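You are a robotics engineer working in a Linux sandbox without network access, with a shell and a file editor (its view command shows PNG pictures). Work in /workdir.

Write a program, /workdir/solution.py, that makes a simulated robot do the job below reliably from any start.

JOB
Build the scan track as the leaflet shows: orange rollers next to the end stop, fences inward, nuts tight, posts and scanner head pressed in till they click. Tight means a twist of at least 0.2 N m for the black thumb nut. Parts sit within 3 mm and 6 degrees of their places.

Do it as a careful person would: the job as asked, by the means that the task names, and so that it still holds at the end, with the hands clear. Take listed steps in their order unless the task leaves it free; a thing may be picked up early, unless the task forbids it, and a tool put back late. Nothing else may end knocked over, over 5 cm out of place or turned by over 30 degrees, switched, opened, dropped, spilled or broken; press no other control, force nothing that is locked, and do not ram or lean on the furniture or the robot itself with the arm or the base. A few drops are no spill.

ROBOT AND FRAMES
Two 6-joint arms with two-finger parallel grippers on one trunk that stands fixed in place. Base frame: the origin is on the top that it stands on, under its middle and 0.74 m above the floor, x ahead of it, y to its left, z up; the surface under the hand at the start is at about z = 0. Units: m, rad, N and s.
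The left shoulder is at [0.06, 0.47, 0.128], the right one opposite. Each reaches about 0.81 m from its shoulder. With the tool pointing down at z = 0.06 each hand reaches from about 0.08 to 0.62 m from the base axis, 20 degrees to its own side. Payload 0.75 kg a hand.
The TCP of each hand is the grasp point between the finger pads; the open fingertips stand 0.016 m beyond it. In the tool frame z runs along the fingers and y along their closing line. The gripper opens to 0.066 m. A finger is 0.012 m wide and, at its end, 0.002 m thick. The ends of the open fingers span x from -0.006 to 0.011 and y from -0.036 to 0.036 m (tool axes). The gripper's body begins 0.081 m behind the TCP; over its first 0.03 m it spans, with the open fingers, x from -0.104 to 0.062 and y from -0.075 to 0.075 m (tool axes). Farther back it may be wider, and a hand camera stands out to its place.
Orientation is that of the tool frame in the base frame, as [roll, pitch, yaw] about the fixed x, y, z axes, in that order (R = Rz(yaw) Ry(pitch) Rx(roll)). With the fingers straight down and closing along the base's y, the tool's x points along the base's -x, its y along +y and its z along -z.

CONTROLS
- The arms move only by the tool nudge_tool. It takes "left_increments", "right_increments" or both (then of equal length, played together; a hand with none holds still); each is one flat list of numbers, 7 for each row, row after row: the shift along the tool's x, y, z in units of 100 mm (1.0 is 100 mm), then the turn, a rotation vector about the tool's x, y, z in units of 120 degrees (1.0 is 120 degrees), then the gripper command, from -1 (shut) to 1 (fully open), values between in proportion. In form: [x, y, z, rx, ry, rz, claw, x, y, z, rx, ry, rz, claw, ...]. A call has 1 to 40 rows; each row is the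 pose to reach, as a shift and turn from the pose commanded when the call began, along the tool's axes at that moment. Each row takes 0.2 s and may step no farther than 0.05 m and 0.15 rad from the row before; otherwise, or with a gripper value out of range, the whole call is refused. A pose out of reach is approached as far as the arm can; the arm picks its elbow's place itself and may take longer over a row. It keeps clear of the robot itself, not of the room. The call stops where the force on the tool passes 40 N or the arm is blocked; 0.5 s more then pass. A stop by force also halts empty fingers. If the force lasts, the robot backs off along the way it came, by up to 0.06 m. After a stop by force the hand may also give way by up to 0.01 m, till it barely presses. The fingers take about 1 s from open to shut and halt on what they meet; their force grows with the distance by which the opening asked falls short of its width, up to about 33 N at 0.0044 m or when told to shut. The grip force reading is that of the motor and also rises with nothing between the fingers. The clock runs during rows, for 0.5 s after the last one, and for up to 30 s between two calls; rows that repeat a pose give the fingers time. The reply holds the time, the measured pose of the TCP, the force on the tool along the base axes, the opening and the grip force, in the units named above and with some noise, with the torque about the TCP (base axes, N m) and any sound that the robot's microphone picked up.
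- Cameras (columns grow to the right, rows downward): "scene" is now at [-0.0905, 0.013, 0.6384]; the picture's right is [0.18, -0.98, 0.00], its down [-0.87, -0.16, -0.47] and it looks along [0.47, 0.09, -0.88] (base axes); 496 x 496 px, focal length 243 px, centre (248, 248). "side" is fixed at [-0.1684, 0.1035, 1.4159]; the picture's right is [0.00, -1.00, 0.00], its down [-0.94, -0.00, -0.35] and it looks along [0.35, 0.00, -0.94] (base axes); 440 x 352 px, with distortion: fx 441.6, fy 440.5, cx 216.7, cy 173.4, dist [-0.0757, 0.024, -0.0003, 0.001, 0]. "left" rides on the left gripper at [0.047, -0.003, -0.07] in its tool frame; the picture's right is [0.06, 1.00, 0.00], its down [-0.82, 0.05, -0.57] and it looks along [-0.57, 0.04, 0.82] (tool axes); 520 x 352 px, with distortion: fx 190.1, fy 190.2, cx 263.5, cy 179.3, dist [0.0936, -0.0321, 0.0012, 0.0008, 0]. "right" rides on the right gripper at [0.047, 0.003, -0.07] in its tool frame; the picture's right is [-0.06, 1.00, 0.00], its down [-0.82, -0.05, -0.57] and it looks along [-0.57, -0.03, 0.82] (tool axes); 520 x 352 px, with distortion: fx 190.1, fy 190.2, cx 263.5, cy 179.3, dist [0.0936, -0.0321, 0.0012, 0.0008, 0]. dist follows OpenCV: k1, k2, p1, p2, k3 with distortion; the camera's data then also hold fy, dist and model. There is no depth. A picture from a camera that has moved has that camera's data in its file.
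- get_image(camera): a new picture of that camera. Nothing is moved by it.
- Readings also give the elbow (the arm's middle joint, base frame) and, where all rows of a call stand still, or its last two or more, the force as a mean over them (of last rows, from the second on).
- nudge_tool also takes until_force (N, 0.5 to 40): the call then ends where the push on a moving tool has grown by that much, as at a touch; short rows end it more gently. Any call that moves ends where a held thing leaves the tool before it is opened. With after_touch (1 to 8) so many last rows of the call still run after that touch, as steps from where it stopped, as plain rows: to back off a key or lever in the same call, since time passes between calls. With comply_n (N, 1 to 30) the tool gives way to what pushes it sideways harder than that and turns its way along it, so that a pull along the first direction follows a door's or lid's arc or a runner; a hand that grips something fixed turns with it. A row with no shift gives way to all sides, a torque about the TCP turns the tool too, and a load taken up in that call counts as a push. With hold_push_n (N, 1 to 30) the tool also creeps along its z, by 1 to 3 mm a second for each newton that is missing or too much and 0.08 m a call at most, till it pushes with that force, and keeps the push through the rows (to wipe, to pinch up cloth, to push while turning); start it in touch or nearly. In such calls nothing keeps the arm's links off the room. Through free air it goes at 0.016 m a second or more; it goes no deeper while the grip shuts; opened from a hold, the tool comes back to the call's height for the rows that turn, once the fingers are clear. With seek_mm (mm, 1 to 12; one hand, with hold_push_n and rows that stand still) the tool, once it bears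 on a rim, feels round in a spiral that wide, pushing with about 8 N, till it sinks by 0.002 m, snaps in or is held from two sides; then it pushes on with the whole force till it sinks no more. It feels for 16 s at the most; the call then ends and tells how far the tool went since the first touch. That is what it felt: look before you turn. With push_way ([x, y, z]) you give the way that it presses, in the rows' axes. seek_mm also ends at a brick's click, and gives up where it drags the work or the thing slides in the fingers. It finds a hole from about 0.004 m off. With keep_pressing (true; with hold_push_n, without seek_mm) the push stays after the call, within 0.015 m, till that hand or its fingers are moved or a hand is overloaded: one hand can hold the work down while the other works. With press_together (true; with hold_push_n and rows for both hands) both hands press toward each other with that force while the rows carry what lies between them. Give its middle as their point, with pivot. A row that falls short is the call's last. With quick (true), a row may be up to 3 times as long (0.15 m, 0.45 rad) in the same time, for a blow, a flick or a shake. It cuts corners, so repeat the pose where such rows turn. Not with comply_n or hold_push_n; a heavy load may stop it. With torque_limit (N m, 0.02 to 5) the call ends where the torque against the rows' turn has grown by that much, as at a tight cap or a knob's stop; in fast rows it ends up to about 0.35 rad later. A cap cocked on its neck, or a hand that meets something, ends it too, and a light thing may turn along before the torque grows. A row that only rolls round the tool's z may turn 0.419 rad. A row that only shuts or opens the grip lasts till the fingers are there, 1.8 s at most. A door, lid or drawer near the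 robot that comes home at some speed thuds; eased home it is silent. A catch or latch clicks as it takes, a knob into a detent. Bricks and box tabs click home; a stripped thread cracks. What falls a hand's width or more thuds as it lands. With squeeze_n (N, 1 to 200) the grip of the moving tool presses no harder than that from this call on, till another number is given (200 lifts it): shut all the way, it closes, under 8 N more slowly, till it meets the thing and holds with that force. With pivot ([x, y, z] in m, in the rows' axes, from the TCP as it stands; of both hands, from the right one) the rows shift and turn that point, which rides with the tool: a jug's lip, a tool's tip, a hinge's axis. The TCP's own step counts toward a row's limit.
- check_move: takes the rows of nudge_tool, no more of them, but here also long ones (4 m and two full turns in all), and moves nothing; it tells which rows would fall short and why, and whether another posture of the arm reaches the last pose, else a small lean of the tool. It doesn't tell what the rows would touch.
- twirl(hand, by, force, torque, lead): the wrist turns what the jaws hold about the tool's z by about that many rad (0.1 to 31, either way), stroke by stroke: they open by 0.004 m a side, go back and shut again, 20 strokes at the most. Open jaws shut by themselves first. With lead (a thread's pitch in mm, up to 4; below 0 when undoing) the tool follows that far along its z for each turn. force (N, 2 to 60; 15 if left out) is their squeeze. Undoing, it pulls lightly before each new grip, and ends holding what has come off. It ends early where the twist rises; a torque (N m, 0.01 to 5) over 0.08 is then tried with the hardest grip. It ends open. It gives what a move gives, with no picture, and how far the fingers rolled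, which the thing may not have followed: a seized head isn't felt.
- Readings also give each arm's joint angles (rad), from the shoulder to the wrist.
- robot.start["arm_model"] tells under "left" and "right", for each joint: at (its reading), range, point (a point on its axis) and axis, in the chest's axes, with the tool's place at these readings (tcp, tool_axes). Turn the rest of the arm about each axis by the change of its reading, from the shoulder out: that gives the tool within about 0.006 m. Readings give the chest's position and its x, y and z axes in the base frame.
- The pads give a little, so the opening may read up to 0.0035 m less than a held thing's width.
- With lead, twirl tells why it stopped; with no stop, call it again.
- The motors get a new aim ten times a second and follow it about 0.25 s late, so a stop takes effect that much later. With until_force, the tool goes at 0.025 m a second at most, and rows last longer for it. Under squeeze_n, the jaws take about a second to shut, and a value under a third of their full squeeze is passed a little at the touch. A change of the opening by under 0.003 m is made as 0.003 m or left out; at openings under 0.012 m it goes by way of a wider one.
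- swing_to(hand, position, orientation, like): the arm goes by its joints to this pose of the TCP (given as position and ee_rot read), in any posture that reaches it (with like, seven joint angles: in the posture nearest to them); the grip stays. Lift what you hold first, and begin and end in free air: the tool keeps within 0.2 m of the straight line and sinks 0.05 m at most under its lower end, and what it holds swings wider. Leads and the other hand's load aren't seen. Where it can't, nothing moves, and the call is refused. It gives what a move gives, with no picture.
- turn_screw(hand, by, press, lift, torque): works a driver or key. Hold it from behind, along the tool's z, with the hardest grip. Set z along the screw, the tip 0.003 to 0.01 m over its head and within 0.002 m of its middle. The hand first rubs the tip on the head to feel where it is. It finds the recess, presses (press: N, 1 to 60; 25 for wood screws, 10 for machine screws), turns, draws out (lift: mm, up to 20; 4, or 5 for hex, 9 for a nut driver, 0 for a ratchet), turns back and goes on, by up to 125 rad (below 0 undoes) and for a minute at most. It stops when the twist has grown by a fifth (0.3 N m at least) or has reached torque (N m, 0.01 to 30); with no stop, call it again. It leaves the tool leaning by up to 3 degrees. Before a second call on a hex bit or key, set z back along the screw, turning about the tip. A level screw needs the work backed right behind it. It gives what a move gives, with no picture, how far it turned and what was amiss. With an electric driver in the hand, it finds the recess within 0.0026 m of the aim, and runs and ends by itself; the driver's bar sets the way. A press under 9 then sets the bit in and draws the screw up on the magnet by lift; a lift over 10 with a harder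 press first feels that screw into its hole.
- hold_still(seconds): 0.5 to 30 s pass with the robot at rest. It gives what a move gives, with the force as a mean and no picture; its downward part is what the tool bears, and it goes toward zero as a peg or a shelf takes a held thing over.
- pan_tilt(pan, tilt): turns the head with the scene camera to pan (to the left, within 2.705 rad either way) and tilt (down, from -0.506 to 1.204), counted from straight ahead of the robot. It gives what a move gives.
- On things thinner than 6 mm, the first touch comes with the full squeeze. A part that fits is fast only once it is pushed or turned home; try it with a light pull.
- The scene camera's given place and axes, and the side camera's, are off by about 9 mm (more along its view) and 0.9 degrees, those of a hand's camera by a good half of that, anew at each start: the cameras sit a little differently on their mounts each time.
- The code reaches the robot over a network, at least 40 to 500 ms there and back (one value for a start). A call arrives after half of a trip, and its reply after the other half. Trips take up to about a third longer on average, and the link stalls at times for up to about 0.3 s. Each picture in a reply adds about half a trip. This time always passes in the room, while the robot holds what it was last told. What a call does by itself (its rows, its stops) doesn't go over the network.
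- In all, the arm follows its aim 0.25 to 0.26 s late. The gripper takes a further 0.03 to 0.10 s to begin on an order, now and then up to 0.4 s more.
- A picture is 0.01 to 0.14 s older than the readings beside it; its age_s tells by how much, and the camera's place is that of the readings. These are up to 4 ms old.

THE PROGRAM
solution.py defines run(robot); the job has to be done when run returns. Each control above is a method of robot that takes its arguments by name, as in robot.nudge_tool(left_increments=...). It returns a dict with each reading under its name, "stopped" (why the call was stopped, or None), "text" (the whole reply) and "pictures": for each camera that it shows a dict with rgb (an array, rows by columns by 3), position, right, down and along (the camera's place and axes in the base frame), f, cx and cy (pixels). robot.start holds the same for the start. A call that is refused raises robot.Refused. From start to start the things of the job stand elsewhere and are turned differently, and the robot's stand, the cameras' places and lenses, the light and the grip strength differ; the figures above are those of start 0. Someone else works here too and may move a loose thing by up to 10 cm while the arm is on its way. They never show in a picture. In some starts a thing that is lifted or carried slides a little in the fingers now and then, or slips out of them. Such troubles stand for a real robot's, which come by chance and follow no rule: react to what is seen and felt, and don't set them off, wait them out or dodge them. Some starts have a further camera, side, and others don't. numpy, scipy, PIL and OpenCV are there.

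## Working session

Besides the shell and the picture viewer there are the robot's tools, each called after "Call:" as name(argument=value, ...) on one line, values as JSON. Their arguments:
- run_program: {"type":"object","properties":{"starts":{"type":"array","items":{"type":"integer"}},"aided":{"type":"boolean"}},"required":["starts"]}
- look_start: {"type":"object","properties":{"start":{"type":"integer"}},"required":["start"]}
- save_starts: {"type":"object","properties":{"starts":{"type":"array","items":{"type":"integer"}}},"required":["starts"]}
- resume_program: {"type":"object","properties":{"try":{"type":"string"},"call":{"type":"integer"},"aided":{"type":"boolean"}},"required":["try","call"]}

Start 0 reads:
t: 0.0
left_position: [0.3407, 0.2425, 0.2701]
left_ee_rot: [3.13, -0.016, 3.138]
left_contact_force: [0.1, 0.4, -0.1]
left_torque: [-0.02, 0.0, 0.0]
left_finger_gap: 0.066
left_finger_force: 0.0
left_joint angles: [0.681, 0.031, 0.0, 1.393, 0.0, 1.738, 0.677]
left_elbow: [0.114, 0.4269, 0.4259]
right_position: [0.2841, -0.0409, 0.2659]
right_ee_rot: [-3.122, -0.012, -3.133]
right_contact_force: [0.6, 1.0, 0.3]
right_torque: [0.02, -0.01, -0.01]
right_finger_gap: 0.066
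right_finger_force: 0.0
right_joint angles: [1.087, 0.574, 0.0, 0.593, 0.003, 1.997, 1.08]
right_elbow: [0.1589, -0.2819, 0.3481]
chest position: [0.0, -0.0, 0.128]
chest axes: [[1.0, 0.0, 0.0], [0.0, 1.0, 0.0], [0.0, 0.0, 1.0]]
head pan, tilt: [0.185, 1.077]
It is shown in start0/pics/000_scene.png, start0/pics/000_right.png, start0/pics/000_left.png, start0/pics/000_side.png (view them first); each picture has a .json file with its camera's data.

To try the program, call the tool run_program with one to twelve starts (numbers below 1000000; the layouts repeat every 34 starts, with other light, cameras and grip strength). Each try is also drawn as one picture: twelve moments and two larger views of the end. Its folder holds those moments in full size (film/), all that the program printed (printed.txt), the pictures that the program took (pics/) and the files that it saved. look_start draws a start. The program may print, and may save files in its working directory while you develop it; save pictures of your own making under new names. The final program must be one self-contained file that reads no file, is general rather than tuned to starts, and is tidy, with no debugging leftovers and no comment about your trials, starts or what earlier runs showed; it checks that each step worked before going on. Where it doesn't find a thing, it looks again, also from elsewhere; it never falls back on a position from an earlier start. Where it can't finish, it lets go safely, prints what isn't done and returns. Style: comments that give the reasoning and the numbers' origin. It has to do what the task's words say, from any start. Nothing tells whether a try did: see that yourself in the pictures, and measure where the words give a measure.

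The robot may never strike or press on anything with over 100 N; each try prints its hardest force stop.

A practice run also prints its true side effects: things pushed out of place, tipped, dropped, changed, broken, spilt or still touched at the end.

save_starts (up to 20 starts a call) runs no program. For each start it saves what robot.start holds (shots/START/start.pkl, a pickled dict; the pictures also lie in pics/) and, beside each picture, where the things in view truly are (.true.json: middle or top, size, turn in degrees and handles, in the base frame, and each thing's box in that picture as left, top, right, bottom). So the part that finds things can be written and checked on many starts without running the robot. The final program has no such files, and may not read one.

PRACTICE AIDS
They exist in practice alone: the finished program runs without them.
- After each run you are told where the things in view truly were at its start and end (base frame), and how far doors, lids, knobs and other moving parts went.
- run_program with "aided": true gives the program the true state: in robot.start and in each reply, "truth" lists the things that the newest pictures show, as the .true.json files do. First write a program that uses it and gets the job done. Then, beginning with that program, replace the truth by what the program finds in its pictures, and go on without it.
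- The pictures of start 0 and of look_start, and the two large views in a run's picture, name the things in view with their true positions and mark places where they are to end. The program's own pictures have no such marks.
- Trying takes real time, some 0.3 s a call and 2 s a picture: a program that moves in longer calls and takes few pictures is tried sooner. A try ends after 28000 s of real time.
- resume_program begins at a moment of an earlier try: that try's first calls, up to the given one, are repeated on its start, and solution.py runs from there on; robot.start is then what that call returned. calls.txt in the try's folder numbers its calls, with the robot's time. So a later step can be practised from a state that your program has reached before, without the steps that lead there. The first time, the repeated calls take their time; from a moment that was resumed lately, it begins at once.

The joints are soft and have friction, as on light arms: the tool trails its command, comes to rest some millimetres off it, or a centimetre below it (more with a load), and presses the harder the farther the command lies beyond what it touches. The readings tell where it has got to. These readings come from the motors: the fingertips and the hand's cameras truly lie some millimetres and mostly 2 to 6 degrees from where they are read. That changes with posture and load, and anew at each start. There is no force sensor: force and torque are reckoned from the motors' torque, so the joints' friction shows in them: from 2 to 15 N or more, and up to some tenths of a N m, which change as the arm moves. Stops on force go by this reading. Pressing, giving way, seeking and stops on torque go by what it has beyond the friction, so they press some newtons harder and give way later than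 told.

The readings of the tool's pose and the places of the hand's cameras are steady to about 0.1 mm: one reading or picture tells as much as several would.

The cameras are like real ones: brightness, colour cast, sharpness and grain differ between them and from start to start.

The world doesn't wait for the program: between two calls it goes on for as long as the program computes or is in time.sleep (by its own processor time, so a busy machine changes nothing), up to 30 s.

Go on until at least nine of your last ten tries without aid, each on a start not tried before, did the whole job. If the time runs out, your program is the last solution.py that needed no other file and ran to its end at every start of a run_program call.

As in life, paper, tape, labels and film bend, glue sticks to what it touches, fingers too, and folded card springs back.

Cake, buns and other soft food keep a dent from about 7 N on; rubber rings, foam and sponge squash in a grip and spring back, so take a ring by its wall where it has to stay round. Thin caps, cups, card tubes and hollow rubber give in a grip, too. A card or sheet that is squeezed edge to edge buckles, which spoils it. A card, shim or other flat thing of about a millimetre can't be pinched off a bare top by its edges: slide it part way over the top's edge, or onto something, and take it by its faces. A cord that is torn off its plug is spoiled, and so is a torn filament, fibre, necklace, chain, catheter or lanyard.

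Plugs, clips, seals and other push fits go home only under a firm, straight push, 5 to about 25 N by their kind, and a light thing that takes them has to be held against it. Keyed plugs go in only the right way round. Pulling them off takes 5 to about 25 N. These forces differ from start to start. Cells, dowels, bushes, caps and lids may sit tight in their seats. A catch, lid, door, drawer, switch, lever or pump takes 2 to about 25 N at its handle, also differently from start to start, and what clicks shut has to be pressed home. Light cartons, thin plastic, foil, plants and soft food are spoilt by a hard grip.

```bash
cd /workdir; ls -laR . | head -50; cat start0/pics/*.json; nproc; free -g; python3 -c "import cv2, numpy, scipy; print(cv2.__version__, numpy.__version__, scipy.__version__)"
```

```text
.:
total 16
drwxr-xr-x  4 agent agent 4096 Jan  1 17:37 .
drwxr-xr-x 22 root  root  4096 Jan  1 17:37 ..
drwxr-xr-x  2 agent agent 4096 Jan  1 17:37 pics
drwxr-xr-x  3 agent agent 4096 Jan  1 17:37 start0

./pics:
total 8
drwxr-xr-x 2 agent agent 4096 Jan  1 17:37 .
drwxr-xr-x 4 agent agent 4096 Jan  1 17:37 ..

./start0:
total 12
drwxr-xr-x 3 agent agent 4096 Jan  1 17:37 .
drwxr-xr-x 4 agent agent 4096 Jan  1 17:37 ..
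drwxr-xr-x 2 agent agent 4096 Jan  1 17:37 pics

./start0/pics:
total 1064
drwxr-xr-x 2 agent agent   4096 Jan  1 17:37 .
drwxr-xr-x 3 agent agent   4096 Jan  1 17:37 ..
-rw-r--r-- 1 agent agent    273 Jan  1  1970 000_left.json
-rw-r--r-- 1 agent agent 240095 Jan  1  1970 000_left.png
-rw-r--r-- 1 agent agent    278 Jan  1  1970 000_right.json
-rw-r--r-- 1 agent agent 252371 Jan  1  1970 000_right.png
-rw-r--r-- 1 agent agent    198 Jan  1  1970 000_scene.json
-rw-r--r-- 1 agent agent 322310 Jan  1  1970 000_scene.png
-rw-r--r-- 1 agent agent    272 Jan  1  1970 000_side.json
-rw-r--r-- 1 agent agent 241958 Jan  1  1970 000_side.png
{"position": [0.2947, 0.2391, 0.3403], "right": [-0.0567, 0.9983, 0.014], "down": [0.8262, 0.0391, 0.562], "along": [0.5606, 0.0434, -0.827], "f": 190.1, "cx": 263.5, "cy": 179.3, "fy": 190.2, "dist": [0.0936, -0.0321, 0.0012, 0.0008, 0], "model": "radial", "age_s": 0.046}{"position": [0.2374, -0.0363, 0.3365], "right": [0.0507, 0.9985, -0.0188], "down": [0.8242, -0.0312, 0.5654], "along": [0.5639, -0.0442, -0.8246], "f": 190.1, "cx": 263.5, "cy": 179.3, "fy": 190.2, "dist": [0.0936, -0.0321, 0.0012, 0.0008, 0], "model": "radial", "age_s": 0.03}{"position": [-0.0905, 0.013, 0.6384], "right": [0.1839, -0.9829, 0.0], "down": [-0.8654, -0.1619, -0.4743], "along": [0.4662, 0.0872, -0.8804], "f": 242.8, "cx": 248.0, "cy": 248.0, "age_s": 0.052}{"position": [-0.1684, 0.1035, 1.4159], "right": [0.0011, -1.0, 0.0], "down": [-0.9352, -0.0011, -0.3542], "along": [0.3542, 0.0004, -0.9352], "f": 441.6, "cx": 216.7, "cy": 173.4, "fy": 440.5, "dist": [-0.0757, 0.024, -0.0003, 0.001, 0], "model": "radial", "age_s": 0.11}2
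               total        used        free      shared  buff/cache   available
Mem:               3           0           3           0           0           3
Swap:              0           0           0
4.12.0 2.3.5 1.16.1
```

View /workdir/start0/pics/000_scene.png

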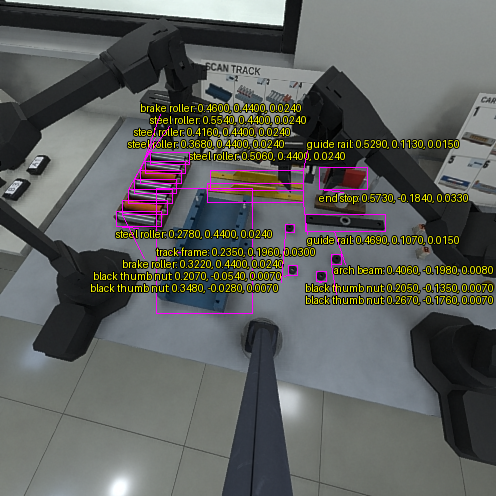

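View /workdir/start0/pics/000_right.png

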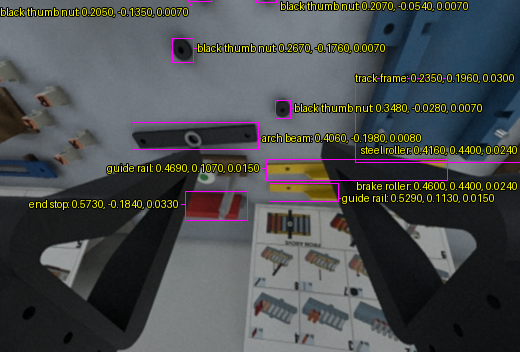

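View /workdir/start0/pics/000_left.png

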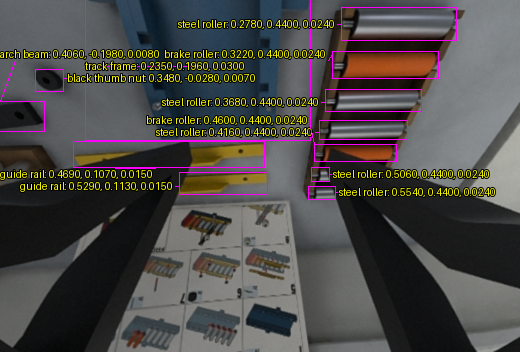

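View /workdir/start0/pics/000_side.png

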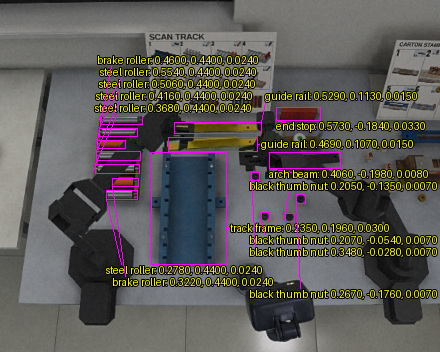

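Call:
save_starts(starts=[0,1,2,3,4,5,6,7,8,9,10,11,12,13,14,15,16,17,18,19])

```text
shots/0: start.pkl, pics/000_scene.true.json, pics/000_right.true.json, pics/000_left.true.json, pics/000_side.true.json
shots/1: start.pkl, pics/000_scene.true.json, pics/000_right.true.json, pics/000_left.true.json, pics/000_side.true.json
shots/2: start.pkl, pics/000_scene.true.json, pics/000_right.true.json, pics/000_left.true.json, pics/000_side.true.json
shots/3: start.pkl, pics/000_scene.true.json, pics/000_right.true.json, pics/000_left.true.json, pics/000_side.true.json
shots/4: start.pkl, pics/000_scene.true.json, pics/000_right.true.json, pics/000_left.true.json, pics/000_side.true.json
shots/5: start.pkl, pics/000_scene.true.json, pics/000_right.true.json, pics/000_left.true.json, pics/000_side.true.json
shots/6: start.pkl, pics/000_scene.true.json, pics/000_right.true.json, pics/000_left.true.json, pics/000_side.true.json
shots/7: start.pkl, pics/000_scene.true.json, pics/000_right.true.json, pics/000_left.true.json, pics/000_side.true.json
shots/8: start.pkl, pics/000_scene.true.json, pics/000_right.true.json, pics/000_left.true.json, pics/000_side.true.json
shots/9: start.pkl, pics/000_scene.true.json, pics/000_right.true.json, pics/000_left.true.json, pics/000_side.true.json
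shots/10: start.pkl, pics/000_scene.true.json, pics/000_right.true.json, pics/000_left.true.json, pics/000_side.true.json
shots/11: start.pkl, pics/000_scene.true.json, pics/000_right.true.json, pics/000_left.true.json, pics/000_side.true.json
shots/12: start.pkl, pics/000_scene.true.json, pics/000_right.true.json, pics/000_left.true.json, pics/000_side.true.json
shots/13: start.pkl, pics/000_scene.true.json, pics/000_right.true.json, pics/000_left.true.json, pics/000_side.true.json
shots/14: start.pkl, pics/000_scene.true.json, pics/000_right.true.json, pics/000_left.true.json, pics/000_side.true.json
shots/15: start.pkl, pics/000_scene.true.json, pics/000_right.true.json, pics/000_left.true.json, pics/000_side.true.json
shots/16: start.pkl, pics/000_scene.true.json, pics/000_right.true.json, pics/000_left.true.json, pics/000_side.true.json
shots/17: start.pkl, pics/000_scene.true.json, pics/000_right.true.json, pics/000_left.true.json, pics/000_side.true.json
shots/18: start.pkl, pics/000_scene.true.json, pics/000_right.true.json, pics/000_left.true.json, pics/000_side.true.json
shots/19: start.pkl, pics/000_scene.true.json, pics/000_right.true.json, pics/000_left.true.json, pics/000_side.true.json
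```

```bash
cd /workdir; ls shots/0 shots/0/pics; cat shots/0/pics/000_scene.true.json; echo; cat shots/0/pics/000_side.true.json; python3 -c "
import pickle
d=pickle.load(open('shots/0/start.pkl','rb'))
for k,v in d.items():
    if k=='pictures':
        for c,p in v.items(): print(c,{a:(b if a!='rgb' else b.shape) for a,b in p.items()})
    else: print(k,':',v)
"
```

```text
shots/0:
pics
start.pkl

shots/0/pics:
000_left.json
000_left.png
000_left.true.json
000_right.json
000_right.png
000_right.true.json
000_scene.json
000_scene.png
000_scene.true.json
000_side.json
000_side.png
000_side.true.json
{"time_s": 0.0, "things": [{"name": "track frame", "centre": [0.235, 0.196, 0.03], "size": [0.37, 0.244, 0.059], "yaw": -180.0, "tilt": 0, "foot_top_z": [0.0, 0.059], "box": [156, 188, 252, 313]}, {"name": "steel roller", "centre": [0.278, 0.44, 0.024], "size": [0.028, 0.028, 0.149], "yaw": 180.0, "tilt": 90, "foot_top_z": [0.008, 0.04], "box": [116, 211, 161, 226]}, {"name": "steel roller", "centre": [0.368, 0.44, 0.024], "size": [0.028, 0.028, 0.149], "yaw": 0.0, "tilt": 90, "foot_top_z": [0.008, 0.04], "box": [128, 189, 172, 203]}, {"name": "steel roller", "centre": [0.416, 0.44, 0.024], "size": [0.028, 0.028, 0.149], "yaw": 180.0, "tilt": 90, "foot_top_z": [0.008, 0.04], "box": [134, 179, 176, 193]}, {"name": "steel roller", "centre": [0.506, 0.44, 0.024], "size": [0.028, 0.028, 0.149], "yaw": 0.0, "tilt": 90, "foot_top_z": [0.008, 0.04], "box": [145, 161, 185, 173]}, {"name": "steel roller", "centre": [0.554, 0.44, 0.024], "size": [0.028, 0.028, 0.149], "yaw": 180.0, "tilt": 90, "foot_top_z": [0.008, 0.04], "box": [150, 152, 189, 164]}, {"name": "brake roller", "centre": [0.322, 0.44, 0.024], "size": [0.028, 0.028, 0.149], "yaw": 0.0, "tilt": 90, "foot_top_z": [0.008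, 0.04], "box": [122, 200, 167, 214]}, {"name": "brake roller", "centre": [0.46, 0.44, 0.024], "size": [0.028, 0.028, 0.149], "yaw": 0.0, "tilt": 90, "foot_top_z": [0.008, 0.04], "box": [140, 170, 181, 183]}, {"name": "end stop", "centre": [0.573, -0.184, 0.033], "size": [0.02, 0.149, 0.066], "yaw": -1.0, "tilt": 0, "foot_top_z": [0.0, 0.066], "box": [319, 167, 367, 189]}, {"name": "guide rail", "centre": [0.469, 0.107, 0.015], "size": [0.33, 0.024, 0.03], "yaw": -86.0, "tilt": 0, "foot_top_z": [0.0, 0.03], "box": [207, 183, 303, 202]}, {"name": "guide rail", "centre": [0.529, 0.113, 0.015], "size": [0.33, 0.024, 0.03], "yaw": -88.0, "tilt": 0, "foot_top_z": [0.0, 0.03], "box": [210, 170, 303, 190]}, {"name": "arch beam", "centre": [0.406, -0.198, 0.008], "size": [0.244, 0.032, 0.016], "yaw": -84.0, "tilt": 0, "foot_top_z": [0.0, 0.016], "box": [305, 214, 385, 231]}, {"name": "black thumb nut", "centre": [0.207, -0.054, 0.007], "size": [0.026, 0.026, 0.013], "yaw": -62.0, "tilt": 0, "foot_top_z": [0.0, 0.013], "box": [288, 265, 297, 275]}, {"name": "black thumb nut", "centre": [0.205, -0.135, 0.007], "size": [0.026, 0.026, 0.013], "yaw": 141.0, "tilt": 0, "foot_top_z": [0.0, 0.013], "box": [316, 271, 326, 281]}, {"name": "black thumb nut", "centre": [0.348, -0.028, 0.007], "size": [0.026, 0.026, 0.013], "yaw": 139.0, "tilt": 0, "foot_top_z": [0.0, 0.013], "box": [285, 224, 294, 232]}, {"name": "black thumb nut", "centre": [0.267, -0.176, 0.007], "size": [0.026, 0.026, 0.013], "yaw": 81.0, "tilt": 0, "foot_top_z": [0.0, 0.013], "box": [331, 254, 341, 264]}]}
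{"time_s": 0.0, "things": [{"name": "track frame", "centre": [0.235, 0.196, 0.03], "size": [0.37, 0.244, 0.059], "yaw": -180.0, "tilt": 0, "foot_top_z": [0.0, 0.059], "box": [151, 152, 226, 264]}, {"name": "steel roller", "centre": [0.278, 0.44, 0.024], "size": [0.028, 0.028, 0.149], "yaw": 180.0, "tilt": 90, "foot_top_z": [0.008, 0.04], "box": [106, 190, 137, 199]}, {"name": "steel roller", "centre": [0.368, 0.44, 0.024], "size": [0.028, 0.028, 0.149], "yaw": 0.0, "tilt": 90, "foot_top_z": [0.008, 0.04], "box": [95, 164, 139, 173]}, {"name": "steel roller", "centre": [0.416, 0.44, 0.024], "size": [0.028, 0.028, 0.149], "yaw": 180.0, "tilt": 90, "foot_top_z": [0.008, 0.04], "box": [96, 151, 140, 160]}, {"name": "steel roller", "centre": [0.506, 0.44, 0.024], "size": [0.028, 0.028, 0.149], "yaw": 0.0, "tilt": 90, "foot_top_z": [0.008, 0.04], "box": [99, 128, 137, 136]}, {"name": "steel roller", "centre": [0.554, 0.44, 0.024], "size": [0.028, 0.028, 0.149], "yaw": 180.0, "tilt": 90, "foot_top_z": [0.008, 0.04], "box": [100, 115, 142, 124]}, {"name": "brake roller", "centre": [0.322, 0.44, 0.024], "size": [0.028, 0.028, 0.149], "yaw": 0.0, "tilt": 90, "foot_top_z": [0.008, 0.04], "box": [112, 178, 138, 186]}, {"name": "brake roller", "centre": [0.46, 0.44, 0.024], "size": [0.028, 0.028, 0.149], "yaw": 0.0, "tilt": 90, "foot_top_z": [0.008, 0.04], "box": [97, 140, 125, 148]}, {"name": "end stop", "centre": [0.573, -0.184, 0.033], "size": [0.02, 0.149, 0.066], "yaw": -1.0, "tilt": 0, "foot_top_z": [0.0, 0.066], "box": [276, 107, 320, 120]}, {"name": "guide rail", "centre": [0.469, 0.107, 0.015], "size": [0.33, 0.024, 0.03], "yaw": -86.0, "tilt": 0, "foot_top_z": [0.0, 0.03], "box": [168, 137, 257, 151]}, {"name": "guide rail", "centre": [0.529, 0.113, 0.015], "size": [0.33, 0.024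, 0.03], "yaw": -88.0, "tilt": 0, "foot_top_z": [0.0, 0.03], "box": [174, 122, 261, 133]}, {"name": "arch beam", "centre": [0.406, -0.198, 0.008], "size": [0.244, 0.032, 0.016], "yaw": -84.0, "tilt": 0, "foot_top_z": [0.0, 0.016], "box": [269, 152, 340, 168]}, {"name": "black thumb nut", "centre": [0.207, -0.054, 0.007], "size": [0.026, 0.026, 0.013], "yaw": -62.0, "tilt": 0, "foot_top_z": [0.0, 0.013], "box": [261, 212, 269, 221]}, {"name": "black thumb nut", "centre": [0.205, -0.135, 0.007], "size": [0.026, 0.026, 0.013], "yaw": 141.0, "tilt": 0, "foot_top_z": [0.0, 0.013], "box": [285, 213, 294, 221]}, {"name": "black thumb nut", "centre": [0.348, -0.028, 0.007], "size": [0.026, 0.026, 0.013], "yaw": 139.0, "tilt": 0, "foot_top_z": [0.0, 0.013], "box": [251, 172, 259, 180]}, {"name": "black thumb nut", "centre": [0.267, -0.176, 0.007], "size": [0.026, 0.026, 0.013], "yaw": 81.0, "tilt": 0, "foot_top_z": [0.0, 0.013], "box": [296, 194, 305, 203]}]}stopped : None
text : t: 0.0
left_position: [0.3407, 0.2425, 0.2701]
left_ee_rot: [3.13, -0.016, 3.138]
left_contact_force: [0.1, 0.4, -0.1]
left_torque: [-0.02, 0.0, 0.0]
left_finger_gap: 0.066
left_finger_force: 0.0
left_joint angles: [0.681, 0.031, 0.0, 1.393, 0.0, 1.738, 0.677]
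left_elbow: [0.114, 0.4269, 0.4259]
right_position: [0.2841, -0.0409, 0.2659]
right_ee_rot: [-3.122, -0.012, -3.133]
right_contact_force: [0.6, 1.0, 0.3]
right_torque: [0.02, -0.01, -0.01]
right_finger_gap: 0.066
right_finger_force: 0.0
right_joint angles: [1.087, 0.574, 0.0, 0.593, 0.003, 1.997, 1.08]
right_elbow: [0.1589, -0.2819, 0.3481]
chest position: [0.0, -0.0, 0.128]
chest axes: [[1.0, 0.0, 0.0], [0.0, 1.0, 0.0], [0.0, 0.0, 1.0]]
head pan, tilt: [0.185, 1.077]
t : 0.0
left_position : [0.3407, 0.2425, 0.2701]
left_ee_rot : [3.13, -0.016, 3.138]
left_contact_force : [0.1, 0.4, -0.1]
left_torque : [-0.02, 0.0, 0.0]
left_finger_gap : 0.066
left_finger_force : 0.0
left_joint angles : [0.681, 0.031, 0.0, 1.393, 0.0, 1.738, 0.677]
left_elbow : [0.114, 0.4269, 0.4259]
right_position : [0.2841, -0.0409, 0.2659]
right_ee_rot : [-3.122, -0.012, -3.133]
right_contact_force : [0.6, 1.0, 0.3]
right_torque : [0.02, -0.01, -0.01]
right_finger_gap : 0.066
right_finger_force : 0.0
right_joint angles : [1.087, 0.574, 0.0, 0.593, 0.003, 1.997, 1.08]
right_elbow : [0.1589, -0.2819, 0.3481]
chest position : [0.0, -0.0, 0.128]
chest axes : [[1.0, 0.0, 0.0], [0.0, 1.0, 0.0], [0.0, 0.0, 1.0]]
head pan, tilt : [0.185, 1.077]
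scene {'position': array([-0.0905,  0.013 ,  0.6384]), 'right': array([ 0.1839, -0.9829,  0.    ]), 'down': array([-0.8654, -0.1619, -0.4743]), 'along': array([ 0.4662,  0.0872, -0.8804]), 'f': 242.8, 'cx': 248.0, 'cy': 248.0, 'age_s': 0.052, 'rgb': (496, 496, 3)}
right {'position': array([ 0.2374, -0.0363,  0.3365]), 'right': array([ 0.0507,  0.9985, -0.0188]), 'down': array([ 0.8242, -0.0312,  0.5654]), 'along': array([ 0.5639, -0.0442, -0.8246]), 'f': 190.1, 'cx': 263.5, 'cy': 179.3, 'fy': 190.2, 'dist': array([ 0.0936, -0.0321,  0.0012,  0.0008,  0.    ]), 'model': 'radial', 'age_s': 0.03, 'rgb': (352, 520, 3)}
left {'position': array([0.2947, 0.2391, 0.3403]), 'right': array([-0.0567,  0.9983,  0.014 ]), 'down': array([0.8262, 0.0391, 0.562 ]), 'along': array([ 0.5606,  0.0434, -0.827 ]), 'f': 190.1, 'cx': 263.5, 'cy': 179.3, 'fy': 190.2, 'dist': array([ 0.0936, -0.0321,  0.0012,  0.0008,  0.    ]), 'model': 'radial', 'age_s': 0.046, 'rgb': (352, 520, 3)}
side {'position': array([-0.1684,  0.1035,  1.4159]), 'right': array([ 0.0011, -1.    ,  0.    ]), 'down': array([-0.9352, -0.0011, -0.3542]), 'along': array([ 3.542e-01,  4.000e-04, -9.352e-01]), 'f': 441.6, 'cx': 216.7, 'cy': 173.4, 'fy': 440.5, 'dist': array([-0.0757,  0.024 , -0.0003,  0.001 ,  0.    ]), 'model': 'radial', 'age_s': 0.11, 'rgb': (352, 440, 3)}
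arm_model : {'left': {'at': [0.68085, 0.03124, 0.0, 1.3933, 0.00087, 1.73852, 0.67701], 'range': [[-3.05433, 3.05433], [-1.81514, 1.22173], [0.0, 0.0], [0.03491, 3.10669], [-3.05433, 3.05433], [-1.8326, 2.19911], [-3.05433, 3.05433]], 'point': [[0.06, 0.47, -0.048], [0.06, 0.47, 0.0], [0.06, 0.47, 0.0], [0.1135, 0.4266, 0.298], [0.2673, 0.3021, 0.3272], [0.3442, 0.2398, 0.3417], [0.3424, 0.2412, 0.237]], 'axis': [[0.0, 0.0, -1.0], [0.6294, 0.7771, 0.0], [0.0, 0.0, 0.0], [0.6294, 0.7771, 0.0], [-0.7688, 0.6227, -0.1457], [0.6295, 0.777, -0.0008], [0.0172, -0.0129, 0.9998]], 'slides': [False, False, False, False, False, False, False], 'tcp': [0.3408, 0.2424, 0.142], 'tool_axes': [[-0.9999, 0.003, 0.0165], [0.0032, 0.9999, 0.0129], [-0.0164, 0.0129, -0.9998]]}, 'right': {'at': [1.08804, 0.57352, 0.0, 0.59324, 0.00367, 1.99735, 1.07984], 'range': [[-3.05433, 3.05433], [-1.81514, 1.22173], [0.0, 0.0], [0.03491, 3.10669], [-3.05433, 3.05433], [-1.8326, 2.19911], [-3.05433, 3.05433]], 'point': [[0.06, -0.47, -0.048], [0.06, -0.47, 0.0], [0.06, -0.47, 0.0], [0.1588, -0.2815, 0.2197], [0.2441, -0.1186, 0.2983], [0.2868, -0.0372, 0.3376], [0.2854, -0.0391, 0.2329]], 'axis': [[0.0, 0.0, 1.0], [-0.8858, 0.4642, 0.0], [0.0, 0.0, 0.0], [-0.8858, 0.4642, 0.0], [0.4268, 0.8145, 0.3931], [-0.8864, 0.4629, 0.0034], [-0.0135, -0.0185, -0.9997]], 'slides': [False, False, False, False, False, False, False], 'tcp': [0.2842, -0.0409, 0.1379], 'tool_axes': [[-0.9999, -0.0089, 0.0128], [-0.0091, 0.9998, -0.0183], [-0.0127, -0.0185, -0.9998]]}}
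```

Call:
save_starts(starts=[20,21,22,23,24,25,26,27,28,29,30,31,32,33])

```text
shots/20: start.pkl, pics/000_scene.true.json, pics/000_right.true.json, pics/000_left.true.json, pics/000_side.true.json
shots/21: start.pkl, pics/000_scene.true.json, pics/000_right.true.json, pics/000_left.true.json, pics/000_side.true.json
shots/22: start.pkl, pics/000_scene.true.json, pics/000_right.true.json, pics/000_left.true.json, pics/000_side.true.json
shots/23: start.pkl, pics/000_scene.true.json, pics/000_right.true.json, pics/000_left.true.json, pics/000_side.true.json
shots/24: start.pkl, pics/000_scene.true.json, pics/000_right.true.json, pics/000_left.true.json, pics/000_side.true.json
shots/25: start.pkl, pics/000_scene.true.json, pics/000_right.true.json, pics/000_left.true.json, pics/000_side.true.json
shots/26: start.pkl, pics/000_scene.true.json, pics/000_right.true.json, pics/000_left.true.json, pics/000_side.true.json
shots/27: start.pkl, pics/000_scene.true.json, pics/000_right.true.json, pics/000_left.true.json, pics/000_side.true.json
shots/28: start.pkl, pics/000_scene.true.json, pics/000_right.true.json, pics/000_left.true.json, pics/000_side.true.json
shots/29: start.pkl, pics/000_scene.true.json, pics/000_right.true.json, pics/000_left.true.json, pics/000_side.true.json
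shots/30: start.pkl, pics/000_scene.true.json, pics/000_right.true.json, pics/000_left.true.json, pics/000_side.true.json
shots/31: start.pkl, pics/000_scene.true.json, pics/000_right.true.json, pics/000_left.true.json, pics/000_side.true.json
shots/32: start.pkl, pics/000_scene.true.json, pics/000_right.true.json, pics/000_left.true.json, pics/000_side.true.json
shots/33: start.pkl, pics/000_scene.true.json, pics/000_right.true.json, pics/000_left.true.json, pics/000_side.true.json
```

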